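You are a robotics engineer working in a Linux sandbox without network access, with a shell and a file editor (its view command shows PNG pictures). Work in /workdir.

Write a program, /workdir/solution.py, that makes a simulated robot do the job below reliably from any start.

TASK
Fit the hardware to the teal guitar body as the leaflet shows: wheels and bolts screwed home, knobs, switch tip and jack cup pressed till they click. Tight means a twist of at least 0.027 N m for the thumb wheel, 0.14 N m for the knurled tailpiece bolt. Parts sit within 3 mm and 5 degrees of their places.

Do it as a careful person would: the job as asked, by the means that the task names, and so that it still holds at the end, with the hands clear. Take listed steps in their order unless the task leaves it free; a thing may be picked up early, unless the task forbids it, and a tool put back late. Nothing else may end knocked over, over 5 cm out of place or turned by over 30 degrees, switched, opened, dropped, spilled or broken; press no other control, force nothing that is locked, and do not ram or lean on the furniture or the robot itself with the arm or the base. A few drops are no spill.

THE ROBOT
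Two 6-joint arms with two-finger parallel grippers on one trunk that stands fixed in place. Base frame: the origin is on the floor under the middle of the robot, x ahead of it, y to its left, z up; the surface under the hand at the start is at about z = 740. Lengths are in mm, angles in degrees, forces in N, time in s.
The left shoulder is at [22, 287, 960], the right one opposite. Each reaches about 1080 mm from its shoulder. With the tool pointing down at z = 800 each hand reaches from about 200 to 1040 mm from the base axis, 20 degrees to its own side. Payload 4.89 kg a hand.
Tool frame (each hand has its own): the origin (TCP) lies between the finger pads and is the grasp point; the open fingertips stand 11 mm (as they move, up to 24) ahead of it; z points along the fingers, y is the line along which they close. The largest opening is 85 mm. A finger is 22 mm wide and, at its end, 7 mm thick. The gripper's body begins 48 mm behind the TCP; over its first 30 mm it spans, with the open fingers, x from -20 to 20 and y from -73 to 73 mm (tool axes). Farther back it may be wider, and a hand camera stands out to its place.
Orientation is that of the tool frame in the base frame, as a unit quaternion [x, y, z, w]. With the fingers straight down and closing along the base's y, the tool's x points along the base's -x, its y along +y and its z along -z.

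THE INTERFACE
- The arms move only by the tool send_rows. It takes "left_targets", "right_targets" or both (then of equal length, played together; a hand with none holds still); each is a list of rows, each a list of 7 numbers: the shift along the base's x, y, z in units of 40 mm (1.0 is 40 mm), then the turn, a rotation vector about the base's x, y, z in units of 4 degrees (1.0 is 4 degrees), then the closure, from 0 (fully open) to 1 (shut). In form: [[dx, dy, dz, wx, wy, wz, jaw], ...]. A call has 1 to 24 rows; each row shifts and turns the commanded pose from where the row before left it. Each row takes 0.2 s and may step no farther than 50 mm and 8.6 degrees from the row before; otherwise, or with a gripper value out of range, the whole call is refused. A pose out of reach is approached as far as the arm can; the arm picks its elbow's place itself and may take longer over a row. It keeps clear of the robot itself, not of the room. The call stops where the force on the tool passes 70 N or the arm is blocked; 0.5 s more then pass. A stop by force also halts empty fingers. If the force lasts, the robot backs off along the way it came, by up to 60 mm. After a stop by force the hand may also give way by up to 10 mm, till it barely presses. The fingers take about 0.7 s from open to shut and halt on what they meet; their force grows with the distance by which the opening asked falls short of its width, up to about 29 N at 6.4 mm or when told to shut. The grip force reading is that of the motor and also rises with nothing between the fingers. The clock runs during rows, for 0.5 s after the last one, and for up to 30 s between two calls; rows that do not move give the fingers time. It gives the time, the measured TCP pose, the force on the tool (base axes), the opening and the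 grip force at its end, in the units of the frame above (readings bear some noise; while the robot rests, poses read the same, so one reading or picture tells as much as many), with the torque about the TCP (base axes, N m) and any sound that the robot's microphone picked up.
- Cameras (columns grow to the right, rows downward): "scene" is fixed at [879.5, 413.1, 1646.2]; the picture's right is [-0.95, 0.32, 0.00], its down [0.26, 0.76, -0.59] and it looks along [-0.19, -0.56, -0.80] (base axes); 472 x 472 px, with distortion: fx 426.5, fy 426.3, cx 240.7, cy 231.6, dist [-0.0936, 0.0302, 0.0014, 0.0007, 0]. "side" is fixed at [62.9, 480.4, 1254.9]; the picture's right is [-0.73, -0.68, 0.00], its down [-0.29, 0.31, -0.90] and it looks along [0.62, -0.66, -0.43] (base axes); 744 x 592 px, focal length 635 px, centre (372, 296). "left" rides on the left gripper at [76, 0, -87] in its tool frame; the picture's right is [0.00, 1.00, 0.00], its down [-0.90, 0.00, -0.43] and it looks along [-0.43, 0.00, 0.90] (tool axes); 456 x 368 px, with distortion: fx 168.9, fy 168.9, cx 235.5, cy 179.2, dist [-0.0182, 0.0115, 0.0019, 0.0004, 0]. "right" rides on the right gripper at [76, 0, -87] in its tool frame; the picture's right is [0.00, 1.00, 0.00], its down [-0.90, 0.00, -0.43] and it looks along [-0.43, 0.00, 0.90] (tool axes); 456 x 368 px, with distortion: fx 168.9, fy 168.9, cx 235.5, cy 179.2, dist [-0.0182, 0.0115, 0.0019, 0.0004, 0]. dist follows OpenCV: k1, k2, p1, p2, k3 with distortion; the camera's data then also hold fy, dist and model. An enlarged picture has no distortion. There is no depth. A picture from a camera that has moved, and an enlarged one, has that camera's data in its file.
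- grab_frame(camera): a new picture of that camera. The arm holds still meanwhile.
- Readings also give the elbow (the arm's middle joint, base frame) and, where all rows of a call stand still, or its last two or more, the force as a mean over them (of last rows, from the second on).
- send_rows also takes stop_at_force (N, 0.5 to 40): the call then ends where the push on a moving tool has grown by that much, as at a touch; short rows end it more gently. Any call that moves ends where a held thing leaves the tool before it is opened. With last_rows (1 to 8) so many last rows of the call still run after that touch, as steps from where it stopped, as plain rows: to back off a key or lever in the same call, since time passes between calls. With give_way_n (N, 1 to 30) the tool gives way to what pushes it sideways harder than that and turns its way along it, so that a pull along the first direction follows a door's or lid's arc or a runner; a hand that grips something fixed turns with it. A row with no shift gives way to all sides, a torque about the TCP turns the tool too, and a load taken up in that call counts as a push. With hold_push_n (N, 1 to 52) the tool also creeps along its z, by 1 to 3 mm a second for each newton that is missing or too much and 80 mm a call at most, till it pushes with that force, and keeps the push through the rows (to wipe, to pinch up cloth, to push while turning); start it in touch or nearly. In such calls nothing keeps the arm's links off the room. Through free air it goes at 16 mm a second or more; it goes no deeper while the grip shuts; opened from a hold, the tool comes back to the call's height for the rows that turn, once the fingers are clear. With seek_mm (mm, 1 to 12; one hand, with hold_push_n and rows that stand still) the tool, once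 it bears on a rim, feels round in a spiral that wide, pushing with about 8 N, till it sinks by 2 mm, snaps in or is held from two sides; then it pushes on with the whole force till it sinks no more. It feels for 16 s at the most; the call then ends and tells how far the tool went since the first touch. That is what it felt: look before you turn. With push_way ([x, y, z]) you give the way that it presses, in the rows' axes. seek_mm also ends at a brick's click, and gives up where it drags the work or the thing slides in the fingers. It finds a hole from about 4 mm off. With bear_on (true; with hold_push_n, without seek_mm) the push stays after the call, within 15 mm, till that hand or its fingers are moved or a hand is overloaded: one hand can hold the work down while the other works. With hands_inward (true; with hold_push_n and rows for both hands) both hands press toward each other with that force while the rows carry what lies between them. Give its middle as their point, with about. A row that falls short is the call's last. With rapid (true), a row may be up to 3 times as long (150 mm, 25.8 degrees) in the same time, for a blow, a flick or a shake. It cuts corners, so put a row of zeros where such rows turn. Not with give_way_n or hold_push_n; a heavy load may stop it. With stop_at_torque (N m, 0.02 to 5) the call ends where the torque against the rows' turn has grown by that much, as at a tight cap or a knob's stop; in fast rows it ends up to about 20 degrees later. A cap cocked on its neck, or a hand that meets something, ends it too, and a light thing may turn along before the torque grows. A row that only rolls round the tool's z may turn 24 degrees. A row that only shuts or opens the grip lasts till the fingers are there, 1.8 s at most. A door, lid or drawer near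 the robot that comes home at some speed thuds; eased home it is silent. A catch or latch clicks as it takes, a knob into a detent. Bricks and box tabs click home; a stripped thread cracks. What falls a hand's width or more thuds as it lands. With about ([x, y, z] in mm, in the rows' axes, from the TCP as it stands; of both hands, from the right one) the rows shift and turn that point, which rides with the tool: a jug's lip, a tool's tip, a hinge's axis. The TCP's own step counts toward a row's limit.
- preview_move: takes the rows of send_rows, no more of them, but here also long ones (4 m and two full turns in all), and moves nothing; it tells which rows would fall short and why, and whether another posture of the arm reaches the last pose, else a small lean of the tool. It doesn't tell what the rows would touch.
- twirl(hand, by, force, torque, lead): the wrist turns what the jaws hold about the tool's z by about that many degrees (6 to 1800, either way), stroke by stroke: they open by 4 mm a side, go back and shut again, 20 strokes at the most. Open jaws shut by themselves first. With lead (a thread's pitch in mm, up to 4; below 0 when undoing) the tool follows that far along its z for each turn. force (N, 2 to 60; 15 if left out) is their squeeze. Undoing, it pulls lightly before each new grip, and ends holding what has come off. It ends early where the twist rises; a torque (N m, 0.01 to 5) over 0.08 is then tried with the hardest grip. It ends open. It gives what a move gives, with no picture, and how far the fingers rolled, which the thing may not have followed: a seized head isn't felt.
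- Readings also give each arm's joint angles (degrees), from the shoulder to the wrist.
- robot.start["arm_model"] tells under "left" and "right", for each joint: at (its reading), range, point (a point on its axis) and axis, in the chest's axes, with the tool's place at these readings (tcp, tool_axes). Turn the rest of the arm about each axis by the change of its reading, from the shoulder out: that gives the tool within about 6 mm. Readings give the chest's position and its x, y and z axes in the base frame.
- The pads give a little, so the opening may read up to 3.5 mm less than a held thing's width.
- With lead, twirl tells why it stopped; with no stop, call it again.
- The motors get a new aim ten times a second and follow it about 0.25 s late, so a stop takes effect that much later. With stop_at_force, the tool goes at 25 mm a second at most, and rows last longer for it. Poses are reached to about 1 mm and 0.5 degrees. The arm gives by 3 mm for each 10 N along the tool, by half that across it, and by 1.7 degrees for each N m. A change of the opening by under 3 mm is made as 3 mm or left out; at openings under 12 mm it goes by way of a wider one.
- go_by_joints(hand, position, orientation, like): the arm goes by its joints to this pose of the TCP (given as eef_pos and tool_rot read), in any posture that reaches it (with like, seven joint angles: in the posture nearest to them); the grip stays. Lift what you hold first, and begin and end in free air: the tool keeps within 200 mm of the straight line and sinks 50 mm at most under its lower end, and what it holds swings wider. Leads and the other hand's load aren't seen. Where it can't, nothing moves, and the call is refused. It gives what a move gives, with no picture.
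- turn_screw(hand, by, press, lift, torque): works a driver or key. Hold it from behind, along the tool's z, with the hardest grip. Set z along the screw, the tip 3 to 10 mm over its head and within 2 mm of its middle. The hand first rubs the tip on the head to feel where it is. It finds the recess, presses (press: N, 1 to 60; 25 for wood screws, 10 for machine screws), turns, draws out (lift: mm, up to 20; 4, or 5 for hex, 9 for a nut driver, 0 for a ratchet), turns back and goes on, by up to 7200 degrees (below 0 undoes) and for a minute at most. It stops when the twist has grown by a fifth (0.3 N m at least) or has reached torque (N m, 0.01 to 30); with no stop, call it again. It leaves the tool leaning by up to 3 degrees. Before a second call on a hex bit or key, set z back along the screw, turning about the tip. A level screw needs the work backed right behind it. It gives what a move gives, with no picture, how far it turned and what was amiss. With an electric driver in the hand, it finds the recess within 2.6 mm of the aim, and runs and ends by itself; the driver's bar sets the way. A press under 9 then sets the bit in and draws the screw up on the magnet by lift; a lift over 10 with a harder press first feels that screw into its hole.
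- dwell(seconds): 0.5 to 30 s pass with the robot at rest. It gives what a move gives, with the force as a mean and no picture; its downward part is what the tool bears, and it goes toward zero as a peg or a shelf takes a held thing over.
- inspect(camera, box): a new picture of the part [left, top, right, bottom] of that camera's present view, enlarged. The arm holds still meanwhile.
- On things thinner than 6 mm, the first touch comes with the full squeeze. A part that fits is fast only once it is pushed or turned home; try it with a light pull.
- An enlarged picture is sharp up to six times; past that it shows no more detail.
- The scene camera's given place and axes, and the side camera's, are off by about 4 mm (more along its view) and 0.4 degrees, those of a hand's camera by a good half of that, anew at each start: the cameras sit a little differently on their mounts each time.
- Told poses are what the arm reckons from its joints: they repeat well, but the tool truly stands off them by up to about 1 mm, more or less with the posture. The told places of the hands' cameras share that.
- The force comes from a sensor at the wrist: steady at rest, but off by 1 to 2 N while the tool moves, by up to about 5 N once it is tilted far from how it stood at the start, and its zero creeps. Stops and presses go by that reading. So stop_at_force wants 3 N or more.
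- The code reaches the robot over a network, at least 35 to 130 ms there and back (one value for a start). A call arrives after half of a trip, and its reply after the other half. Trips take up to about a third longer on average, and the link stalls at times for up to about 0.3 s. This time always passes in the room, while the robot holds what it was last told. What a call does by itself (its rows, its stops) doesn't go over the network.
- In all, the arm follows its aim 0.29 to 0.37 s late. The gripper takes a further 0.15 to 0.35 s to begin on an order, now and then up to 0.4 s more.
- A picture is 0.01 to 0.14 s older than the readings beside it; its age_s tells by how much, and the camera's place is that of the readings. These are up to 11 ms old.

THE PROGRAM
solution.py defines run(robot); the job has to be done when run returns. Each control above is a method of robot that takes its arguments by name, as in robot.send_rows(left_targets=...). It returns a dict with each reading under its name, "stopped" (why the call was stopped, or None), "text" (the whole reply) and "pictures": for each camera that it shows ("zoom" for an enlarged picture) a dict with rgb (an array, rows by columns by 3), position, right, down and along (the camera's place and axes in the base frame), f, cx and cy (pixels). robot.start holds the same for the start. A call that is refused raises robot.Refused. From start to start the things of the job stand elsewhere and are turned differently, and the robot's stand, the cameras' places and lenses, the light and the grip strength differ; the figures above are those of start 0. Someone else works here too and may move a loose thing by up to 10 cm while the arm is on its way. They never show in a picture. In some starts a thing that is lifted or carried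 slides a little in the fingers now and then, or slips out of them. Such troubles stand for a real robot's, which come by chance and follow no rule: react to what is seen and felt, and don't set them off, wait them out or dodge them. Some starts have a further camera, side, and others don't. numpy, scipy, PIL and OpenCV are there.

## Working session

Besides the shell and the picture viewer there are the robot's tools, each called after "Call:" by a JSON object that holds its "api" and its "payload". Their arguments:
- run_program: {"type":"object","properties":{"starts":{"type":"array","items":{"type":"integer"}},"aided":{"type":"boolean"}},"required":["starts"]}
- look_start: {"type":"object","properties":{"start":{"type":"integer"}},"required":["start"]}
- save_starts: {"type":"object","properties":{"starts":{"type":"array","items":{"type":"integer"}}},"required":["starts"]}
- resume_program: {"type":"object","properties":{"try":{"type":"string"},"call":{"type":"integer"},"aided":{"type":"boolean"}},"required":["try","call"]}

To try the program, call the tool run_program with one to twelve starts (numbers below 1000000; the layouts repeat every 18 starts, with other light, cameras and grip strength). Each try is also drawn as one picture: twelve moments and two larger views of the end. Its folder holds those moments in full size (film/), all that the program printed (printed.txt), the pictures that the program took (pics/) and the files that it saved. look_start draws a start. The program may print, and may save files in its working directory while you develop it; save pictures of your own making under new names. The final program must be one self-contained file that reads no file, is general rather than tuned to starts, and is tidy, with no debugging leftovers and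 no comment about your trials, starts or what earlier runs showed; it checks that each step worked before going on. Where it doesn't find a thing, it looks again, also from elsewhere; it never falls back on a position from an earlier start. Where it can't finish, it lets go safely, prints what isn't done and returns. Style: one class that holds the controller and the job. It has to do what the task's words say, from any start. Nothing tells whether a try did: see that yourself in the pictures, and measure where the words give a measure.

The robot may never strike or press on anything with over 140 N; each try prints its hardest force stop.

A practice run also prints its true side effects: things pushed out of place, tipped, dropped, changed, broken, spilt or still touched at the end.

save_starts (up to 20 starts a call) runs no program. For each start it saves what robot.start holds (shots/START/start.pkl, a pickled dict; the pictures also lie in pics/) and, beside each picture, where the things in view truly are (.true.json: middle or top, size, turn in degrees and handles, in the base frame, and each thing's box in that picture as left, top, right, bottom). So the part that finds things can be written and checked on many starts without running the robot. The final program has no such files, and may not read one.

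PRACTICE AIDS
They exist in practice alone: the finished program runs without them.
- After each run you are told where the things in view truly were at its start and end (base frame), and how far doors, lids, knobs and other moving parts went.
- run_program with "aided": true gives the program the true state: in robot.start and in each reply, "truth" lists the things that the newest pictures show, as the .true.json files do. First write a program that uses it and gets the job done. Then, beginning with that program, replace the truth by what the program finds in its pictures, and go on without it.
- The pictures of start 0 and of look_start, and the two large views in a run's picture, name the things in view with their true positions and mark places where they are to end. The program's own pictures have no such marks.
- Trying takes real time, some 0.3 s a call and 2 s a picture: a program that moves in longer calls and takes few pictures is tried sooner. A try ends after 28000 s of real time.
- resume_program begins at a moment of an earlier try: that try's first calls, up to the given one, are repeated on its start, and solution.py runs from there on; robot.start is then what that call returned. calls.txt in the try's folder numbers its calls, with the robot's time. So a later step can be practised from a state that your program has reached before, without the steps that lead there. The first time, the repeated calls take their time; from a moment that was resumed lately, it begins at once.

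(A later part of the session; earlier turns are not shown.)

Call:
{"api": "run_program", "payload": {"starts": [305,311,307], "aided": true}}

```text
start 305: the program ran to its end; ended at 71 s after 37 calls; force stops 0; side effects: none; picture: runs/041_start305/film.png
truly, at the start (base frame, mm): cream pickup middle [878.0, -349.0, 754.0], turned -86.0 degrees; cream pickup middle [692.0, -488.0, 754.0], turned 52.0 degrees; six-saddle bridge middle [861.0, -504.0, 746.0], turned 115.0 degrees; tailpiece middle [548.0, -524.0, 746.0], turned -138.0 degrees; cream switch ring middle [582.0, 145.0, 765.0], turned -90.0 degrees; thumb wheel middle [630.0, 170.0, 766.0], turned -90.0 degrees; knurled tailpiece bolt middle [745.0, 170.0, 758.0], turned -90.0 degrees; orange ribbed knob middle [513.0, 151.0, 748.0], turned -3.0 degrees; black ribbed knob middle [470.0, 270.0, 748.0], turned 9.0 degrees; thumb wheel middle [643.0, 132.0, 758.0], turned -92.0 degrees; knurled tailpiece bolt middle [745.0, 120.0, 758.0], turned -90.0 degrees; orange ribbed knob middle [521.0, 225.0, 748.0], turned -160.0 degrees; black ribbed knob middle [615.0, 223.0, 748.0], turned 47.0 degrees; cream switch tip middle [611.0, 140.0, 761.0], turned -154.0 degrees; jack cup middle [685.0, 120.0, 759.0], turned -90.0 degrees; black lead middle [519.0, 316.0, 743.0]
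truly, at the end (base frame, mm): cream pickup middle [878.0, -349.0, 754.0], turned -86.0 degrees; cream pickup middle [692.0, -488.0, 754.0], turned 52.0 degrees; six-saddle bridge middle [861.0, -504.0, 746.0], turned 115.0 degrees; tailpiece middle [548.0, -524.0, 746.0], turned -138.0 degrees; cream switch ring middle [705.0, -53.0, 786.0], turned -89.0 degrees; thumb wheel middle [630.0, 170.0, 766.0], turned -90.0 degrees; knurled tailpiece bolt middle [745.0, 170.0, 758.0], turned -90.0 degrees; orange ribbed knob middle [513.0, 151.0, 748.0], turned -3.0 degrees; black ribbed knob middle [470.0, 270.0, 748.0], turned 9.0 degrees; thumb wheel middle [643.0, 132.0, 758.0], turned -92.0 degrees; knurled tailpiece bolt middle [745.0, 120.0, 758.0], turned -90.0 degrees; orange ribbed knob middle [521.0, 225.0, 748.0], turned -160.0 degrees; black ribbed knob middle [615.0, 223.0, 748.0], turned 47.0 degrees; cream switch tip middle [611.0, 140.0, 761.0], turned -154.0 degrees; jack cup middle [685.0, 120.0, 759.0], turned -90.0 degrees; teal guitar body middle [610.0, -172.0, 775.0], turned -90.0 degrees
CRASH Trouble('there is no clear way')

start 311: the program ran to its end; ended at 75 s after 37 calls; force stops 0; side effects: none; picture: runs/041_start311/film.png
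truly, at the start (base frame, mm): cream pickup middle [811.0, -547.0, 754.0], turned 80.0 degrees; cream pickup middle [651.0, -548.0, 754.0], turned 24.0 degrees; six-saddle bridge middle [551.0, -530.0, 746.0], turned 94.0 degrees; tailpiece middle [479.0, -594.0, 746.0], turned -53.0 degrees; cream switch ring middle [582.0, 95.0, 765.0], turned -90.0 degrees; thumb wheel middle [630.0, 120.0, 766.0], turned -90.0 degrees; knurled tailpiece bolt middle [745.0, 120.0, 758.0], turned -90.0 degrees; orange ribbed knob middle [443.0, 159.0, 748.0], turned -6.0 degrees; black ribbed knob middle [515.0, 162.0, 748.0], turned -138.0 degrees; thumb wheel middle [630.0, 70.0, 766.0], turned -90.0 degrees; knurled tailpiece bolt middle [745.0, 70.0, 758.0], turned -90.0 degrees; orange ribbed knob middle [415.0, -99.0, 748.0], turned 130.0 degrees; black ribbed knob middle [453.0, 47.0, 748.0], turned -26.0 degrees; cream switch tip middle [597.0, 51.0, 761.0], turned -57.0 degrees; jack cup middle [685.0, 70.0, 759.0], turned -90.0 degrees; teal guitar body middle [610.0, -223.0, 775.0], turned -90.0 degrees
truly, at the end (base frame, mm): cream pickup middle [811.0, -547.0, 754.0], turned 80.0 degrees; cream pickup middle [651.0, -548.0, 754.0], turned 24.0 degrees; six-saddle bridge middle [551.0, -530.0, 746.0], turned 94.0 degrees; tailpiece middle [479.0, -594.0, 746.0], turned -53.0 degrees; cream switch ring middle [706.0, -104.0, 786.0], turned -90.0 degrees; thumb wheel middle [630.0, 120.0, 766.0], turned -90.0 degrees; knurled tailpiece bolt middle [745.0, 120.0, 758.0], turned -90.0 degrees; orange ribbed knob middle [443.0, 159.0, 748.0], turned -6.0 degrees; black ribbed knob middle [515.0, 162.0, 748.0], turned -138.0 degrees; thumb wheel middle [630.0,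 70.0, 766.0], turned -90.0 degrees; knurled tailpiece bolt middle [745.0, 70.0, 758.0], turned -90.0 degrees; orange ribbed knob middle [415.0, -99.0, 748.0], turned 130.0 degrees; black ribbed knob middle [453.0, 47.0, 748.0], turned -26.0 degrees; cream switch tip middle [597.0, 51.0, 761.0], turned -57.0 degrees; jack cup middle [685.0, 70.0, 759.0], turned -90.0 degrees; teal guitar body middle [610.0, -223.0, 775.0], turned -90.0 degrees
CRASH Trouble('there is no clear way')

start 307: the program ran to its end; ended at 68 s after 35 calls; force stops 0; side effects: none; picture: runs/041_start307/film.png
truly, at the start (base frame, mm): cream pickup middle [873.0, -621.0, 754.0], turned 106.0 degrees; cream pickup middle [734.0, -644.0, 754.0], turned 8.0 degrees; six-saddle bridge middle [652.0, -620.0, 746.0], turned 119.0 degrees; tailpiece middle [554.0, -608.0, 746.0], turned -44.0 degrees; cream switch ring middle [682.0, -5.0, 765.0], turned -90.0 degrees; thumb wheel middle [730.0, 20.0, 766.0], turned -90.0 degrees; knurled tailpiece bolt middle [845.0, 20.0, 758.0], turned -90.0 degrees; orange ribbed knob middle [609.0, -46.0, 748.0], turned -67.0 degrees; black ribbed knob middle [925.0, 44.0, 748.0], turned -29.0 degrees; thumb wheel middle [730.0, -30.0, 766.0], turned -90.0 degrees; knurled tailpiece bolt middle [845.0, -30.0, 758.0], turned -90.0 degrees; orange ribbed knob middle [592.0, 79.0, 748.0], turned -108.0 degrees; black ribbed knob middle [534.0, -53.0, 748.0], turned 16.0 degrees; cream switch tip middle [784.0, -9.0, 761.0], turned -136.0 degrees; jack cup middle [785.0, -30.0, 759.0], turned -90.0 degrees; black lead middle [619.0, 166.0, 743.0]
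truly, at the end (base frame, mm): cream pickup middle [873.0, -621.0, 754.0], turned 106.0 degrees; cream pickup middle [734.0, -644.0, 754.0], turned 8.0 degrees; six-saddle bridge middle [652.0, -620.0, 746.0], turned 119.0 degrees; tailpiece middle [554.0, -608.0, 746.0], turned -44.0 degrees; cream switch ring middle [805.0, -204.0, 786.0], turned -89.0 degrees; thumb wheel middle [730.0, 20.0, 766.0], turned -90.0 degrees; knurled tailpiece bolt middle [845.0, 20.0, 758.0], turned -90.0 degrees; orange ribbed knob middle [609.0, -46.0, 748.0], turned -67.0 degrees; black ribbed knob middle [925.0, 44.0, 748.0], turned -29.0 degrees; thumb wheel middle [730.0, -30.0, 766.0], turned -90.0 degrees; knurled tailpiece bolt middle [845.0, -30.0, 758.0], turned -90.0 degrees; orange ribbed knob middle [592.0, 79.0, 748.0], turned -108.0 degrees; black ribbed knob middle [534.0, -53.0, 748.0], turned 16.0 degrees; cream switch tip middle [784.0, -9.0, 761.0], turned -136.0 degrees; jack cup middle [785.0, -30.0, 759.0], turned -90.0 degrees; teal guitar body middle [710.0, -322.0, 775.0], turned -90.0 degrees
CRASH Trouble('there is no clear way')
```

```bash
cd /workdir && ls && ls src tmp | head -120 && wc -l src/*.py && cat tmp/x2.py
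```

```text
__pycache__
build.sh
final.sh
pics
runs
shots
solution.py
src
start0
tmp
src:
10_geometry.py
20_shapes.py
25_models.py
28_maps.py
30_vision.py
35_finding.py
38_grasps.py
40_motion.py
45_survey.py
50_handling.py
60_job.py

tmp:
__pycache__
a.png
b.png
base.py
cal0.py
cal1.py
cal2.py
cal3.py
cal4.py
collect.py
dev.py
e.py
e1.py
e2.py
e3.py
e4.py
e5.py
e6.py
e7.py
e8.py
ed.py
err.py
ev.sh
exp1.py
exp2.py
exp3.py
exp4.py
exp5.py
f1.py
f10.py
f2.py
f3.py
f4.pkl
f4.py
f5.py
f6.pkl
f6.py
f7.py
f8.py
f9.py
final.py
final_035.py
fix2.pkl
fix4.pkl
fix4r0.pkl
fix4r1.pkl
g1.py
g2.py
g3.py
lg.sh
lib.py
lint.py
m1.png
m2.png
main_dev.py
mont.py
o1.txt
o2.txt
off.py
rs.sh
s1.py
s2.py
s3.py
s4.py
s5.py
s6.py
s7.py
sheet.py
shots.py
src_019
src_022
src_023
src_032
src_033
src_034
src_035
src_039
stats.py
t1.py
t10.py
t11.py
t12.py
t13.py
t14.py
t15.py
t16.py
t17.py
t18.py
t19.py
t2.py
t3.py
t4.py
t5.py
t6.py
t7.py
t8.py
t8.txt
t9.py
truth18.txt
v1.py
v2.py
vis0.py
wall.py
x.sh
x1.py
x2.py
   126 src/10_geometry.py
   104 src/20_shapes.py
   168 src/25_models.py
    43 src/28_maps.py
   181 src/30_vision.py
   212 src/35_finding.py
    75 src/38_grasps.py
   261 src/40_motion.py
   249 src/45_survey.py
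   335 src/50_handling.py
   215 src/60_job.py
  1969 total


def run(robot):
    s = Dev(robot, RESUME); out = []
    try:
        s.glimpse_body(); s.find_body(); s.mat = raised(s.body, MAT_HEIGHT - BODY_HEIGHT); s.find_bounds(); s.calibrate('right'); s.survey(LOOKOUTS[2:3])
        h = 'right'; part = [p for p in s.loose if p.model is RING][0]; site = s.body @ frame((*SWITCH, 0))
        s.take(part, site); place = s.body @ frame((95, 20, 4.5)); s.set_down([place @ upright((0, 0, 0), y) for y in range(0, 360, 15)]); z0 = s.body[2, 3]
        for name, tilt, extra, steps in VARIANTS:
            s.debug('VARIANT', name, tilt, extra, steps)
            def tool_at(): return tool_pose((*part.pose[:2, 3], z0), 0 if tilt >= 0 else 0, tilt) @ frame((11 * np.sign(tilt), 0, -fingertip(35)))
            s.travel(h, raised(tool_at(), 45), 42)
            if not s.sight(part):
                s.lose(part); part = s.find(RING, site)
                if lean(part.pose) > 5 or abs(part.pose[2, 3] - z0) > 3:
                    out.append('(refetch)'); s.take(part, site); s.set_down([place @ upright((0, 0, 0), y) for y in range(0, 360, 15)])
                s.travel(h, raised(tool_at(), 45), 42); s.sight(part)
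            part.pose[2, 3] = z0; tool = tool_at()
            s.set_jaws(38.5); s.move(h, raised(tool, 14), stride=25); s.move(h, raised(tool, 7), still=1)
            s.sink(tool[2, 3] - 6, 2, 3)
            s.follow(h, [raised(s.aim[h], -extra * k / 2) for k in (1, 2)], still=1)
            for w in steps:
                if s.set_jaws(w) < 30: break
            ok = s.state[h + '_width'] > 32
            if ok:
                s.follow(h, [raised(s.aim[h], (extra + 25) * k / 6) for k in range(1, 7)], still=2)
                s.follow(h, [shifted(s.aim[h], (0, d, 0)) for d in (15, 40, 40, 0, -40, -40, -15, 0)], still=2)
                view = s.look(h, apply(s.pose(h), (0, 0, 22)), 25)
                expected = raised(part.pose, s.pose(h)[2, 3] - tool[2, 3]); pose, score = locate([view], RING, [expected @ frame(turn=(0, t, 0)) for t in range(-30, 31, 5)], 7, FREE_PLAY)
                s.debug('LIFTED', s.state[h + '_width'], (inv(expected) @ pose)[:3, 3], lean(pose), score, view=view, fits=[(RING, pose)])
                ok = score > 0.5 and s.state[h + '_width'] > 32
                s.move(h, raised(tool, 8), stride=10); s.sink(tool[2, 3] - 3, 2, 3)
            else:
                s.follow(h, [raised(s.aim[h], extra + 4)], still=1)
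            out.append(f'{name}:{"OK" if ok else "no"}')
            s.set_jaws(42); s.follow(h, [raised(s.aim[h], 10), raised(s.aim[h], 20)])
    except BaseException as e:
        import traceback
        print('CRASH', repr(e)[:100]); traceback.print_exc(file=s.robot.f)
    print(' '.join(out)); s.robot.f.flush(); s.dump()


E = (34.5, 31, 0)
VARIANTS = [('t45p2', 45, 2, E), ('t45p7', 45, 7, E), ('t30p2', 30, 2, E), ('t30p7', 30, 7, E), ('t15p7', 15, 7, E), ('t-30p7', -30, 7, E), ('t0p16', 0, 16, E), ('t0soft', 0, 7, (32.8,)), ('t45fast', 45, 4, (0,)), ('t0p7', 0, 7, E), ('t0p7fast', 0, 7, (0,))]
```

```bash
cd /workdir && cat src/50_handling.py
```

```text
    # ---- planning

    def room_for(self, terrain, tool, width, opening):
        """Whether the hand keeps clear of the terrain while it closes from an opening to a width."""
        return clearance(terrain, apply(tool, hand_points(width, opening))) > 0.3

    def works_at(self, hand, terrain, tool, width, opening):
        """Whether a hand can come down to a pose and work its fingers there."""
        return (abs(tool_angles(tool)[0]) < 165 and self.room_for(terrain, tool, width, opening)
                and self.reaches(hand, tool) and self.reaches(hand, raised(tool, LIFT + 10)))

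    def delivery(self, hand, terrain, part, goals):
        """The one of these poses in which a hand can best leave a part that it holds, or None."""
        for goal in sorted(goals, key=lambda goal: -round((goal @ inv(part.in_hand))[1, 1], 2)):
            tool, opening = goal @ inv(part.in_hand), release_opening(part, goal)
            if lean(tool) > 180 - part.model.steepest and self.works_at(hand, terrain, tool, part.width, opening):
                return goal
        return None

    def way_to(self, part, terrain, goals, plain=False, near=False):
        """Hand, grasp and opening with which a part can be taken to one of the goals, or None.

        plain asks for a square, nearly upright hold, and near favours the hand that is at work.
        """
        stances, options = {goal[2, :3].round(2).tobytes(): goal for goal in goals}.values(), []
        for grasp in grasps(part) if goals else ():
            in_hand = gripped(part, grasp.tool)
            slant = min(180 - lean(goal @ inv(in_hand)) for goal in stances)
            if slant < 21 and not grasp.awry if plain else slant < part.model.steepest:
                cost = grasp.cost + slant + 30 * sum(alike(grasp.tool, tool) for tool in self.failed)
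                for hand, (gap, margin, extra) in itertools.product(HANDS, ((14, 4, 0), (6, 4, 8), (6, 0, 20))):
                    change = (12 if near else 4) * (hand != self.hand)
                    options.append((cost + extra + change, hand, grasp, in_hand, min(grasp.span + gap, 85), margin))
        for _, hand, grasp, in_hand, opening, margin in sorted(options, key=lambda option: option[0]):
            held = SimpleNamespace(model=part.model, in_hand=in_hand, width=grasp.width)
            if (self.works_at(hand, terrain, grasp.tool, grasp.width, opening + margin)
                    and self.delivery(hand, terrain, held, goals) is not None
                    and self.route(hand, raised(grasp.tool, LIFT), opening)):
                return SimpleNamespace(**vars(grasp), hand=hand, opening=opening, goals=goals, final=plain)
        return None

    def vacant(self, terrain, model, poses, points):
        """Those of a part's poses in which these points of it lie well within a bare piece of the body's top."""
        maps = [grown(terrain, side * (12 if model.long else 3)) for side in (-1, 1)]
        return [pose for pose in poses
                if all(abs(ground(heights, apply(pose, points)) - self.body[2, 3]).max() < 1 for heights in maps)]

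    def spares(self, part, terrain, stances, yaws=range(0, 360, 15)):
        """Poses in which a part can be left in one of these stances on a spare place, the nearest first."""
        places = [self.body @ frame((*at, 0)) for at in SPARE_PLACES]
        places.sort(key=lambda place: norm((place - part.pose)[:2, 3]))
        poses = [place @ upright((0, 0, 0), yaw) @ stance for place in places for yaw in yaws for stance in stances
                 if part is self.held or norm((place - part.pose)[:2, 3]) > 25
                 or abs(lean(stance) - lean(part.pose)) > 10]
        return self.vacant(terrain, part.model, poses, part.model.points[::5])

    def stages(self, part, terrain):
        """Sets of poses on the body that bring a part nearer to standing free, the best first.

        A long part that lies on its side is rolled most of the way up across the body's edge,
        where the lower finger has room. A round part is tilted just so far that it topples.
        """
        model, side = part.model, 90 * round(lean(part.pose) / 90)
        yield (standing := self.spares(part, terrain, [frame(UP * max(0.5 - min(model.floors), 0))]))
        if model.long and side:
            inner_end = model.points[model.points[:, 0] < -15]
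            ledges = self.vacant(terrain, model, [self.body @ ledge for ledge in LEDGES], inner_end)
            yield [ledge @ resting(model, way * (side - 62), yaw)
                   for ledge in ledges for way in (-1, 1) for yaw in (0, 180)]
        for tilt in (tilt for tilt in model.topples if tilt < lean(part.pose) - 30):
            yield self.spares(part, terrain, [resting(model, way * tilt, 0) for way in (-1, 1)])
        for tilt in (tilt for tilt in model.rests if tilt % 180 and not model.long):
            for pose in self.spares(part, terrain, [resting(model, tilt, 0)], (120, -120, 90, -90)):
                if self.way_to(SimpleNamespace(model=model, pose=pose), terrain, standing):
                    yield [pose, pose @ upright((0, 0, 0), 180)]
        if side:
            yield self.spares(part, terrain, [resting(model, way * side, 0) for way in (-1, 1)])

    def plan(self, part, site, near):
        """How to take a part: straight to its site if that can be done, or else a stage nearer to that; or None."""
        terrain, direct = self.terrain(part), lean(part.pose) < (45 if part.model is RING else 10)
        if direct and (plan := self.way_to(part, terrain, site_goals(part.model, site), True, near)):
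            return plan
        plans = (self.way_to(part, terrain, goals, False, near) for goals in self.stages(part, terrain))
        return next(filter(None, plans), None)

    # ---- handling

    def sight(self, part):
        """Looks at a loose part from close by and corrects its pose; tells whether it is there."""
        model, lying = part.model, 45 < lean(part.pose) < 135 and not part.model.long
        view = self.look(self.hand, apply(part.pose, model.points), 14, self.relief(part))
        yaws = range(-12, 13, 3) if model.long else range(-20, 21, 10) if lying else [0]
        fits = [locate([view], model, [swivelled(part.pose, UP * model.height / 2, end + yaw) for yaw in yaws],
                       14, play(model, part.pose)) for end in ((0, 180) if lying else (0,))]
        pose, score = max(fits, key=lambda fit: fit[1])
        if play(model, part.pose) == FREE_PLAY:
            pose, score = likeliest([view], model, [pose, *fit_rests([view], model, part.pose)])
        self.debug("sight", model.name, (pose - part.pose)[:3, 3], lean(pose), score, view=view, fits=[(model, pose)])
        if score > model.clear - 0.05:
            part.pose = pose
        return score > model.clear - 0.05

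    def lose(self, part):
        """Strikes a part off the loose ones and notes where it was last."""
        self.loose = [other for other in self.loose if other is not part]
        self.last_seen, self.held, part.score = part.pose[:3, 3], None, 0

    def escapes(self, part, terrain):
        """Ways in which a part can be slid toward open ground within reach, each as (gain, way, distance)."""
        points, middle = apply(part.pose, part.model.points), middle_of(part.model, part.pose)
        level, found = np.percentile(ground(terrain, points), 20), []
        higher = terrain > level + (4 if (ground(terrain, points) > level + 2).mean() > 0.02 else 2)
        room = np.minimum(cv2.distanceTransform((terrain < level + 6).astype(np.uint8), cv2.DIST_L2, 3), 40)

        def merit(shift):
            return ground(room, points + shift).mean() - 0.3 * max(norm((middle + shift)[:2]) - 1000, 0)

        for way in (upright(middle, yaw) for yaw in range(0, 360, 10)):
            stale, options = sum(alike(way, other, 35) and way[:3, 0] @ other[:3, 0] > 0 for other in self.failed), []
            for distance in range(10, 121, 10):
                shift = way[:3, 0] * distance
                if (ground(higher, points + shift).mean() > ground(higher, points).mean() + 0.03
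                        or ground(terrain, middle + shift + way[:3, 0] * 15) < level - 4):
                    break
                options.append((merit(shift) - merit(0) - 0.05 * distance, distance))
            found += [(gain - 8 * stale, way, distance) for gain, distance in sorted(options[2:])[-1:] if gain > -8]
        return found

    def touches(self, part, way, press):
        """Poses of the shut fingers that slide a part along a way: behind it, or on its top if they are to press."""
        points = apply(inv(way) @ part.pose, part.model.points)
        point = points[abs(points[:, 1]) < 11, 0].min() - 13, 0, np.interp(0.35, (0, 1), np.sort(points[:, 2])[[0, -1]])
        yaws = heading(way[:3, 0]) + np.arange(0, 360, 90)
        if press:
            point, yaws = (0, 0, points[norm(points[:, :2], axis=1) < part.model.width * 0.6, 2].max()), YAWS
        for tilt, yaw in itertools.product((0, 20, -20, 40, -40, -55), sorted(wrap(yaws), key=abs)):
            yield tool_pose(apply(way, point), yaw, tilt) @ frame((11 * np.sign(tilt), 0, -fingertip(0)))

    def slide(self, part):
        """Slides a part that can't be taken toward open ground: by a push or else, off the mat, by its top."""
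        terrain, with_part = self.terrain(part), self.terrain()
        on_mat = (ground(terrain, apply(part.pose, part.model.points)) == self.mat[2, 3]).any()
        options = itertools.product(self.escapes(part, terrain), [0] if on_mat else [0, 2.8])
        for (_, way, distance), press in sorted(options, key=lambda option: 4 * option[1] - option[0][0]):
            for tool, hand in itertools.product(self.touches(part, way, press), HANDS):
                path = [shifted(tool, way[:3, 0] * step) for step in range(0, distance + 1, 10)]
                if ((press or self.room_for(with_part, tool, 0, 0))
                        and all(self.works_at(hand, terrain, pose, 0, 4) for pose in path)
                        and self.route(hand, raised(tool, 35), 0)):
                    self.debug("slide", hand, tool[:3, 3], way[:3, 0] * distance, tool_angles(tool), press)
                    self.failed.append(way)
                    self.travel(hand, raised(tool, 35), 0)
                    if self.sink(tool[2, 3] - 1.5 * press, 2.5, 3):
                        self.rise(-2.8)
                    stroke = leg(self.aim[hand], shifted(self.aim[hand], way[:3, 0] * distance), 6)
                    self.follow(hand, stroke, stop_at_force=5 + 2 * press)
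                    part.pose = shifted(part.pose, (self.aim[hand] - tool)[:3, 3])
                    self.move(hand, shifted(self.aim[hand], way[:3, 0] * (press - 2.8) + UP * 10), stride=10)
                    return
        raise Trouble("there is no way to take it")

    def approach(self, part, site):
        """Brings a hand over a part; gives a plan for it that a close look has borne out."""
        for attempt in range(4):
            plan, expected = self.plan(part, site, attempt > 0), part.pose
            if plan is None:
                self.slide(part)
                raise Trouble("it lies too awkwardly")
            self.debug("plan", plan.hand, tool_angles(plan.tool), plan.tool[:3, 3], plan.opening, plan.final, lean(plan.goals[0]))
            self.failed.append(plan.tool)
            self.travel(plan.hand, raised(plan.tool, LIFT), plan.opening)
            self.failed.pop()
            if not self.sight(part):
                self.doubtful.append(part)
                raise Trouble("it is no longer there")
            plan.tool = part.pose @ inv(expected) @ plan.tool
            shift, turn = norm((part.pose - expected)[:3, 3]), norm(turn_between(expected, part.pose))
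            if (shift < 0.7 and turn < 1
                    or turn < 6 and self.room_for(self.terrain(part), raised(plan.tool, 0.5), plan.width, plan.opening)):
                return plan
        raise Trouble("it does not lie still")

    def reach_down(self, tool, beyond=0):
        """Lowers the open fingers round a part; tells whether they touched down."""
        touched = self.sink(tool[2, 3] - beyond, 3.5, 5)
        if touched and self.pose(self.hand)[2, 3] > tool[2, 3] + 3.5:
            raise Trouble("the fingers met something")
        return touched

    def pinch(self, plan):
        """Shuts the fingers on a part, once more if they had to turn it first; gives their opening."""
        hand = self.hand
        for last in (False, False, False, True):
            if self.reach_down(plan.tool):
                self.rise(1.2)
            width = self.set_jaws(0)
            if last or width < plan.width + 1.2 and self.pose(hand)[2, 3] < self.aim[hand][2, 3] + 2:
                return width
            self.set_jaws(width + 7)
            self.aim[hand] = self.pose(hand)

    def pinch_flat(self, plan):
        """Shuts the fingers on a flat part by steps, lest they ride over it; on a bare top their tips press down."""
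        if plan.shallow:
            self.set_jaws(plan.width + 3.5)
            self.move(self.hand, raised(plan.tool, 8), still=1)
        if self.reach_down(plan.tool, 7 * plan.shallow):
            self.rise(-7 if plan.shallow else 1.2)
        for gap in (3.5, -0.5, -4):
            self.set_jaws(plan.width + gap)
        return self.set_jaws(0)

    def close_on(self, part, plan):
        """Comes down on a part and grips it."""
        hand = self.hand
        self.failed.append(plan.tool)
        self.move(hand, raised(plan.tool, 30), raised(plan.tool, 14), stride=25)
        width = self.pinch_flat(plan) if part.model is RING else self.pinch(plan)
        if not -4.5 < width - plan.width < max(3, 0.2 * plan.width * (not plan.final)):
            self.set_jaws(plan.opening)
            raise Trouble("the fingers did not close on it")
        self.failed.pop()
        part.in_hand, part.width = gripped(part, self.pose(hand)), plan.width

    def take(self, part, site):
        """Picks a part up and gives the plan that was followed. If that fails, the part has to be found anew."""
        try:
            self.close_on(part, plan := self.approach(part, site))
        except Trouble:
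            self.lose(part)
            raise
        self.held = part
        self.rise(25, 10)
        return plan

    def still_held(self):
        return self.state[self.hand + "_width"] > self.held.width - 5

    def check_hold(self):
        """Measures how the held part sits between the fingers; tells whether it could be made out."""
        part, tool = self.held, self.pose(self.hand)
        model, expected = part.model, tool @ part.in_hand
        if not self.still_held():
            raise Trouble("it slipped out of the fingers")
        view = self.look(self.hand, apply(expected, model.points), 6)
        thin = model.height < 6
        spread = (2, 1, 0.7, 1 + 3 * thin, 2, 2 * model.long)
        pose, score = locate([view], model, [expected], 7, spread)
        slid = [raised(expected, -drop) @ frame(turn=(roll, tilt, 0)) for drop in range(-2, 9, 2)
                for tilt in range(-12, 13, 4) for roll in (range(-15, 16, 5) if thin else [0])]
        other, other_score = locate([view], model, slid, 7, spread, 6)
        self.debug("   slid", (inv(expected) @ other)[:3, 3], turn_between(np.eye(4), inv(expected) @ other), other_score, score)
        if other_score > score + 0.08:
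            pose, score = other, other_score
        self.debug("hold", model.name, (inv(expected) @ pose)[:3, 3], turn_between(np.eye(4), inv(expected) @ pose), score, view=view, fits=[(model, pose)])
        if score > 0.35:
            part.in_hand = inv(tool) @ pose
        return score > 0.35

    def sight_site(self, site, feature):
        """Pose of a site, from a close look at the feature that stands there."""
        view = self.look(self.hand, apply(site, feature.points), 8)
        view.screens += [placed(planes, self.pose(self.hand) @ self.held.in_hand) for planes in self.held.model.hulls]
        pose, score = locate([view], feature, [site], 10, (3, 3, 0.5, 0, 0, 1 * self.held.model.long))
        self.debug("site", (pose - site)[:3, 3], turn_between(site, pose)[2], score, view=view, fits=[(feature, pose)])
        if score < 0.35:
            raise Trouble("its site is not to be seen")
        if norm((pose - site)[:2, 3]) > 3:
            self.body = shifted(self.body, (*(pose - site)[:2, 3], 0))
        return pose

    def bring(self, site, feature):
        """Carries the held part to just over its site."""
        part, hand, model = self.held, self.hand, self.held.model
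        goal = self.delivery(hand, self.terrain(part) - 1, part, site_goals(model, site))
        if goal is None:
            self.set_aside()
            raise Trouble("its site is out of reach")
        hover = raised(goal @ inv(part.in_hand), max(model.entry + 18, 40) - model.release)
        aside = hover[:3, 1] * (model.width / 2 + 32) if model.long else np.cross(hover[:3, 1], UP) * 12
        beside = (pose for pose in (shifted(hover, aside), shifted(hover, -aside)) if self.reaches(hand, pose))
        self.travel(hand, next(beside, hover))
        if not self.check_hold():
            self.set_aside()
            raise Trouble("it sits badly in the fingers")
        goal = self.sight_site(site, feature) @ inv(site) @ goal
        entry = raised(goal @ inv(part.in_hand), model.entry - model.release)
        self.move(hand, raised(entry, max(14, 34 - model.entry)), raised(entry, 3), stride=20)

    def foot(self):
        """Height of the held part's foot over the body."""
        return (self.pose(self.hand) @ self.held.in_hand)[2, 3] - self.body[2, 3]

    def let_go(self, opening=None):
        part, self.held = self.held, None
        part.pose = self.pose(self.hand) @ part.in_hand
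        self.set_jaws(opening or part.width + 6)

    def set_down(self, goals):
        """Leaves the held part in one of these poses on the body, to be taken anew. On its edge, it falls over."""
        part, hand = self.held, self.hand
        goal = self.delivery(hand, self.terrain(part) - 1, part, goals)
        if goal is None:
            raise Trouble("there is no place to set it down")
        self.travel(hand, raised(goal @ inv(part.in_hand), 40))
        on_edge = play(part.model, goal) == FREE_PLAY
        if not on_edge:
            self.check_hold()
        tool, gap = goal @ inv(part.in_hand), apply(goal, part.model.points)[:, 2].min() - self.body[2, 3]
        self.move(hand, raised(tool, 10), stride=20)
        self.sink(tool[2, 3] - 4 * (gap < 0.5), 1.5, 3)
        self.let_go(release_opening(part, goal))
        part.pose = raised(goal, -gap)
        self.move(hand, self.aim[hand] @ frame(-UP * (25 + 20 * on_edge)), stride=10)
        if on_edge:
            self.lose(part)

    def set_aside(self):
        """Gets rid of the held part on a spare place."""
        part, terrain = self.held, self.terrain(self.held)
        part.pose = self.pose(self.hand) @ part.in_hand
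        stages = (goals for goals in self.stages(part, terrain)
                  if self.delivery(self.hand, terrain, part, goals) is not None)
        self.set_down(next(stages, []))

    def fetch(self, model, site):
        """Takes a part, if need be by way of the spare places, so that it can go straight to its site."""
        for _ in range(5):
            plan = self.take(self.find(model, site), site)
            if plan.final:
                return
            self.set_down(plan.goals)
        raise Trouble("there is no good hold on it")
```

```bash
cd /workdir && cat src/38_grasps.py src/40_motion.py
```

```text
# ---------------------------------------------------------------- grasps

YAWS = np.arange(-150, 151, 15)


def long_holds(part):
    """The holds of a long part, across the two sides that stand most nearly upright."""
    model, level = part.model, np.degrees(np.arctan2(-part.pose[2, 1], part.pose[2, 2]))
    roll = 90 * round(level / 90)
    width, tall = (model.height, model.width) if roll % 180 else (model.width, model.height)
    top = tall - model.height + model.hold
    variants = [(skew, 0, 0) for skew in range(-45, 46, 15)] + [(0, shift, 0) for shift in (-31, -16, 16, 31)]
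    if model is PICKUP:
        variants += [(0, 0, twist) for twist in (-20, -10, 10, 20)]
    if abs(level - roll) > 10:
        variants += [(0, shift, (level - roll) * share) for shift in (0, -20, 20) for share in (0.5, 1)]
    for flip, (skew, shift, twist) in itertools.product((0, 180), variants):
        middle = part.pose @ frame(UP * model.height / 2, (roll + twist, 0, 0))
        for floor in [0.68 * top] if roll else model.floors:
            base = middle @ upright((shift, 0, top - tall / 2), flip + skew)
            yield base, width, top - floor, abs(skew + twist), abs(shift)


def holds(part):
    """Where a part can be held: (frame at the top of the hold, width, depth, skew, shift along the fingers' width)."""
    model, slope = part.model, lean(part.pose)
    if model.long:
        return list(long_holds(part))
    top, downhill = apply(part.pose, UP * model.hold), heading(part.pose[:3, 2])
    if 10 < slope <= 45:
        uphill = upright(top, downhill) @ frame(turn=(0, slope, 0)) @ frame((-3, 0, 0))
        return [(uphill @ upright((0, 0, 0), flip), model.width, model.hold - floor, 0, 0)
                for flip in (0, 180) for floor in model.floors]
    yaws = (downhill, downhill + 180) if 10 < slope < 170 else YAWS
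    if 45 < slope < 135:
        return [(upright(top, yaw) @ frame((shift, 0, 0)), model.width, model.width / 2 - 1, 0, abs(shift))
                for yaw in yaws for shift in (0, -4, 4, -8, 8)]
    return [(upright(top if slope < 90 else apply(part.pose, UP * floor), yaw), model.width, model.hold - floor, 0, 0)
            for yaw in yaws for floor in model.floors]


def grasps(part):
    """Tool poses that take a part, each with a cost. A tilted finger holds it with its lower corner."""
    holdings = holds(part)
    depths = sorted({depth for _, _, depth, _, _ in holdings}, reverse=True)
    for base, width, depth, skew, shift in holdings:
        span = width / np.cos(np.radians(skew)) + 22 * np.tan(np.radians(skew))
        shallow, square = depth < 1, part.model is RING and depth < 5
        for tilt in [0] if square else range(-20, 21, 5) if shift and not part.model.long else range(-45, 56, 5):
            sine, cosine = abs(np.sin(np.radians(tilt))), np.cos(np.radians(tilt))
            edge = min(11, 0.5 * depth / max(sine, 1e-3))
            offset = np.sign(tilt) * (11 - edge), 0, (depth - edge * sine) / cosine - fingertip(width)
            tool = base @ tool_pose((0, 0, 0), 0, tilt) @ frame(offset)
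            yaw = wrap(heading(tool[:3, 1]) - 90)
            cost = 0.6 * (180 - lean(tool)) + 0.06 * abs(yaw) + 3 * skew + 1.5 * shift + 10 * depths.index(depth)
            yield SimpleNamespace(tool=tool, width=width, span=span, shallow=shallow, awry=skew or shift, cost=cost)


def site_goals(model, site):
    """The poses in which a part may be let go on its site."""
    return [site @ upright(UP * model.release, yaw) for yaw in range(0, 360, 180 if model.long else 15)]


def alike(one, other, turn=15):
    """Whether two poses are much the same, but for a half turn about z."""
    cosines = abs(np.diag(one[:3, :3].T @ other[:3, :3]))
    return norm((one - other)[:3, 3]) < 10 and cosines.min() > np.cos(np.radians(turn))


def release_opening(part, goal):
    """The opening that frees a part in this pose; a long one that is left on its edge needs room to fall flat."""
    rolls_over = part.model.long and play(part.model, goal) == FREE_PLAY
    return min(part.width + 6 + 2 * rolls_over * part.model.width * abs(np.sin(np.radians(lean(goal)))), 85)


# ---------------------------------------------------------------- the robot

HANDS, OTHER = ("right", "left"), {"right": "left", "left": "right"}
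LIFT, ATTEMPTS = 45, 8
HUBS = [(0, -90), (-60, 0), (-100, 150)]
ARM_SKIN = 75 * unit(grid(range(-2, 3), range(-2, 3), range(-2, 1)))


class Trouble(Exception):
    """A step that did not work."""


def leg(start, end, stride=48):
    """Poses of an eased move, a row apart; the wrist never turns through its back."""
    first, last = tool_angles(start), tool_angles(end)
    yawed, tilted, leant = abs(last - first)
    rows = max(norm(end[:3, 3] - start[:3, 3]) / stride, np.hypot(yawed + leant, tilted) / 8.2)
    steps = np.linspace(0, 1, int(1.35 * rows) + 2)[1:]
    poses = []
    for share in 0.4 * steps + 0.3 * (1 - np.cos(np.pi * steps)):
        yaw, tilt, side = first + share * (last - first)
        poses.append(upright(start[:3, 3] + share * (end - start)[:3, 3], yaw) @ frame(turn=(0, tilt, 0))
                     @ frame(turn=(side, 0, 0)) @ frame(turn=(0, 180, 0)))
    return poses


def legs(way, stride=48):
    """Poses, a row apart, along a way that is given by its corners."""
    return [pose for start, end in zip(way, way[1:]) if not np.allclose(start, end, atol=0.01)
            for pose in leg(start, end, stride)]


def rolls(start, turn):
    """Poses, a row apart, of a roll about the tool's z."""
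    return [start @ frame(turn=(0, 0, part)) for part in np.linspace(0, turn, int(abs(turn) / 22) + 2)[1:]]


def closure_for(opening):
    return float(np.clip(1 - opening / 85, 0, 1))


class Fitter:
    """The controller and the job."""

    def __init__(self, robot):
        self.robot, self.state = robot, robot.start
        self.aim = {hand: self.pose(hand) for hand in HANDS}
        self.closure = dict.fromkeys(HANDS, 0.0)
        self.mount = {hand: inv(self.pose(hand)) @ camera_pose(robot.start["pictures"][hand]) for hand in HANDS}
        self.mount_error = dict.fromkeys(HANDS, frame())
        self.calibrated = set()
        self.body = self.mat = self.tray = self.leaflet = None
        self.table_end, self.bounds = MAP_CORNER[1], height_map([], [])
        self.loose, self.fitted, self.doubtful, self.failed = [], [], [], []
        self.hand, self.held, self.last_seen = None, None, None
        self.ready = self.clicked = False
        self.solved = {}

    # ---- moving

    def pose(self, hand):
        pose = frame(self.state[hand + "_eef_pos"])
        pose[:3, :3] = Rotation.from_quat(self.state[hand + "_tool_rot"]).as_matrix()
        return pose

    def note(self, reply):
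        """Keeps a reply's readings and listens for a click; tells why the call was stopped, if it was."""
        self.state = reply
        self.clicked |= "snap" in reply["text"] or "click" in reply["text"]
        return reply["stopped"]

    def follow(self, hand, poses, still=0, **options):
        """Takes the tool through poses that lie a row apart; tells why it was stopped, if it was."""
        poses = [self.aim[hand]] + poses + (poses or [self.aim[hand]])[-1:] * still
        rows = [[*map(float, np.r_[(b - a)[:3, 3] / 40, turn_between(a, b) / 4]), self.closure[hand]]
                for a, b in zip(poses, poses[1:])]
        for k in range(0, len(rows), 24):
            if self.note(self.robot.send_rows(**{hand + "_targets": rows[k:k + 24]}, **options)):
                self.aim[hand] = self.pose(hand)
                return self.state["stopped"]
            self.aim[hand] = poses[:k + 25][-1]
        return None

    def move(self, hand, *targets, stride=48, still=0):
        """A move in free air. The aim is kept in step with the readings, whose scatter is averaged out."""
        if stopped := self.follow(hand, legs([self.aim[hand], *targets], stride), still):
            raise Trouble(f"the arm was stopped ({stopped})")
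        aim, pose = self.aim[hand], self.pose(hand)
        if still:
            shift, turn = (error * (1 if norm(error) > scatter else 0.35)
                           for error, scatter in (((pose - aim)[:3, 3], 1.4), (turn_between(aim, pose), 0.8)))
            self.debug("   off", (pose - aim)[:3, 3], turn_between(aim, pose))
            self.aim[hand] = frame(aim[:3, 3] + shift, turn) @ shifted(aim, -aim[:3, 3])
            if norm(shift) > 8:
                raise Trouble("the arm does not get there")

    def rise(self, height, stride=25, still=0):
        self.move(self.hand, raised(self.aim[self.hand], height), stride=stride, still=still)

    def sink(self, height, step, force):
        """Lowers the TCP straight to a height; tells whether it met something on the way."""
        hand, start = self.hand, self.aim[self.hand]
        drop = start[2, 3] - height
        depths = np.linspace(0, drop, int(abs(drop) / step) + 2)[1:]
        met = self.follow(hand, [raised(start, -depth) for depth in depths], stop_at_force=force)
        if met and "as was asked" in met:
            self.aim[hand] = raised(start, self.pose(hand)[2, 3] - start[2, 3])
        return bool(met)

    def set_jaws(self, opening):
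        """Asks for an opening and gives the one that was reached."""
        self.closure[self.hand] = closure_for(opening)
        self.follow(self.hand, [], still=1)
        return self.state[self.hand + "_width"]

    # ---- keeping clear

    def faces(self):
        """Corners of the level faces above the table, the uppermost first."""
        faces = [(self.body, *face) for face in BODY_FACES] + [(self.tray, TRAY_OUTLINE, 0), (self.mat, MAT_OUTLINE, 0)]
        return [apply(pose, [(x, y, z) for x, y in corners]) for pose, corners, z in faces if pose is not None]

    def standing(self, without=None):
        """Poses and models of all that is known to stand on the table, the tray and the body."""
        things = [(part.pose, part.model) for part in self.loose if part is not without]
        things += [] if self.tray is None else [(self.tray, PEGS)]
        return things + [(self.body @ frame(at), model) for at, model in STUDS + self.fitted if self.body is not None]

    def relief(self, without=None):
        """Map of the heights of the things, in cells of 1 mm."""
        return height_map(self.faces(), self.standing(without))

    def terrain(self, without=None, margin=0):
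        """Map of the heights to keep clear of: the things, with a margin round them, the leaflet and the walls."""
        terrain = grown(self.relief(without), margin)
        if self.leaflet is None:
            return terrain
        heights = np.maximum(terrain, height_map([], [(self.leaflet, LEAFLET)]))
        column, row = cells((self.leaflet[0, 3] + 210, self.table_end - 15))
        heights[:row] = heights[:, column:] = 2000
        return heights

    def reaches(self, hand, pose):
        """Whether the arm gets there, well inside its limits, with its links clear of the room and the other hand."""
        key, chest = (hand, pose.round(2).tobytes()), np.array(self.state["chest position"])
        if key not in self.solved:
            self.solved[key] = arm_solve(self.robot.start["arm_model"][hand], shifted(pose, -chest))
        if self.solved[key] is None:
            return False
        angles, points = self.solved[key]
        elbow, wrist, knuckle, flange = points[3:] + chest
        links = np.vstack([np.linspace(elbow, wrist, 8), knuckle, flange - 100 * pose[:3, 2]])
        to_other = np.vstack([links, flange, pose[:3, 3]]) - self.home(OTHER[hand])[:3, 3]
        return (angles[3] > 18 and abs(angles[6]) < 168 and 25 < abs(angles[5]) < 155
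                and min(elbow[1], wrist[1], knuckle[1], flange[1]) > self.table_end + 68
                and norm(to_other[:, :2], axis=1).min() > 170
                and clearance(self.bounds, (links[:, None] + ARM_SKIN).reshape(-1, 3)) > 0)

    def route(self, hand, target, opening=None):
        """Corners of a clear way for the hand and what it holds, or None. Both ends are met from above."""
        start, width = self.aim[hand], self.state[hand + "_width"]
        terrain = self.terrain(self.held, 10)
        points = hand_points(min(width, opening or width), max(width, opening or width))
        if self.held:
            points = np.vstack([points, apply(self.held.in_hand, self.held.model.points[::3])])

        def high(pose, height):
            return raised(pose, max(height - apply(pose, points)[:, 2].min(), 0))

        def over(pose, place):
            return shifted(pose, (*(place - pose[:3, 3])[:2], 0))

        ways = [[high(start, z), high(target, z)] for z in (TABLE + 55, TABLE + 85, TABLE + 130)]
        for at in HUBS if self.body is not None else ():
            hub = apply(self.body, (*at, 0))
            ways += [[first, over(first, hub), over(last, hub), last] for first, last in ways[1:3]]
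        for way in ways:
            swept = np.vstack([apply(pose, points) for pose in legs(way, 12) or way])
            if clearance(terrain, swept) > 10 and all(self.reaches(hand, pose) for pose in legs(way)[1:]):
                return way + [target]
        return None

    def travel(self, hand, target, opening=None):
        """Brings a hand to a pose in free air, after the other one has made room; sets the jaws on the way."""
        if hand != self.hand:
            self.park(OTHER[hand])
            self.hand = hand
        way = self.route(hand, target, opening)
        if way is None:
            raise Trouble("there is no clear way")
        if opening is not None and abs(opening - self.state[hand + "_width"]) > 1.5:
            if not np.allclose(way[0], self.aim[hand]):
                self.move(hand, way[0])
            self.closure[hand] = closure_for(opening)
        self.move(hand, *way, stride=32 if self.held else 48, still=1)

    def home(self, hand):
        """Where a hand waits, out of the way of the work."""
        y = 420 if hand == "left" else -350 if self.leaflet is None else max(-480, self.table_end + 220)
        return tool_pose((480 if hand == "left" else 400, y, 1000))

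    def park(self, hand):
        if norm((self.home(hand) - self.aim[hand])[:3, 3]) > 20:
            self.move(hand, *self.route(hand, self.home(hand)) or [raised(self.aim[hand], 100)])

    # ---- looking

    def look(self, hand, points, margin, terrain=None):
        """Enlarged picture of some points and a margin (mm) round them."""
        lens, tool = self.robot.start["pictures"][hand], self.pose(hand)
        local = apply(inv(tool @ self.mount[hand] @ self.mount_error[hand]), np.atleast_2d(points))
        centre, size = (lens["cx"], lens["cy"]), np.array(lens["rgb"].shape[1::-1])
        low, high = ((local[:, :2] + side * margin) / local[:, 2:] * lens["f"] + centre for side in (-1, 1))
        extent = size * np.clip(((high.max(axis=0) - low.min(axis=0)) / size).max(), 1 / 6, 1) / 2
        middle = np.clip((high.max(axis=0) + low.min(axis=0)) / 2, extent, size - extent)
        window = [*map(float, np.r_[middle - extent, middle + extent])]
        picture = self.robot.inspect(camera=hand, box=window)["pictures"]["zoom"]
        camera = camera_pose(picture)
        camera[:3, 3] = tool[:3, 3] - camera[:3, :3] @ inv(self.mount[hand])[:3, 3]
        screens = [placed(planes, tool) for planes in finger_hulls(self.state[hand + "_width"])]
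        return make_view(picture, camera @ self.mount_error[hand], screens, terrain)

    def viewpoint(self, point, distance, yaw, tilt=0, slant=15):
        """Tool pose whose camera sees a point from a distance, slant degrees off the tool's z."""
        pose = tool_pose(point, yaw, tilt)
        ray = np.array([-np.sin(np.radians(slant)), 0, np.cos(np.radians(slant))])
        return pose @ frame(-ray * distance - self.mount["right"][:3, 3])

    def calibrate(self, hand):
        """Finds how the hand's camera really sits by seeing the tailpiece holes from several sides."""
        sightings = []
        for yaws, distance in (((0, 20, -20), 320), ((0, 20, -20), 160), ((80, 60, 40), 160), ((-80, -60, -40), 160)):
            poses = [self.viewpoint(self.body[:3, 3], distance, yaw, tilt, 25)
                     for tilt in (0, -15, -25) for yaw in yaws]
            pose = next((pose for pose in poses if self.reaches(hand, pose) and self.route(hand, pose)), None)
            if pose is not None:
                self.travel(hand, pose, 85)
                view = self.look(hand, apply(self.body, HOLE_PAIR.points), 14)
                levels = [raised(self.body, z) for z in range(-9, 10, 2)]
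                found, score = locate([view], HOLE_PAIR, levels, 14, (5, 5, 6, 0, 0, 2))
                self.debug('holes', (found - self.body)[:3, 3], score, view=view, fits=[(HOLE_PAIR, found)])
                if score > 0.5:
                    sightings.append((view, *traced(view, HOLE_PAIR, found)))
        if len(sightings) < 3:
            raise Trouble("the tailpiece holes are not to be seen")

        def misfit(x):
            errors = [x[:6] / (2, 2, 4, 0.2, 0.2, 0.2)]
            for view, points, pixels, normals in sightings:
                moved = SimpleNamespace(**{**vars(view), "pose": view.pose @ frame(x[:3], x[3:6])})
                body = self.body @ upright((*x[6:8], 0), x[8])
                errors.append(((project(moved, apply(body, points)) - pixels) * normals).sum(axis=1))
            return np.concatenate(errors)

        x = least_squares(misfit, np.zeros(9), loss="soft_l1").x
        self.debug("calibrate", hand, len(sightings), x, np.std(misfit(x)))
        self.mount_error[hand] = self.mount_error[hand] @ frame(x[:3], x[3:6])
        self.body = self.body @ upright((*x[6:8], 0), x[8])
        self.calibrated.add(hand)
```

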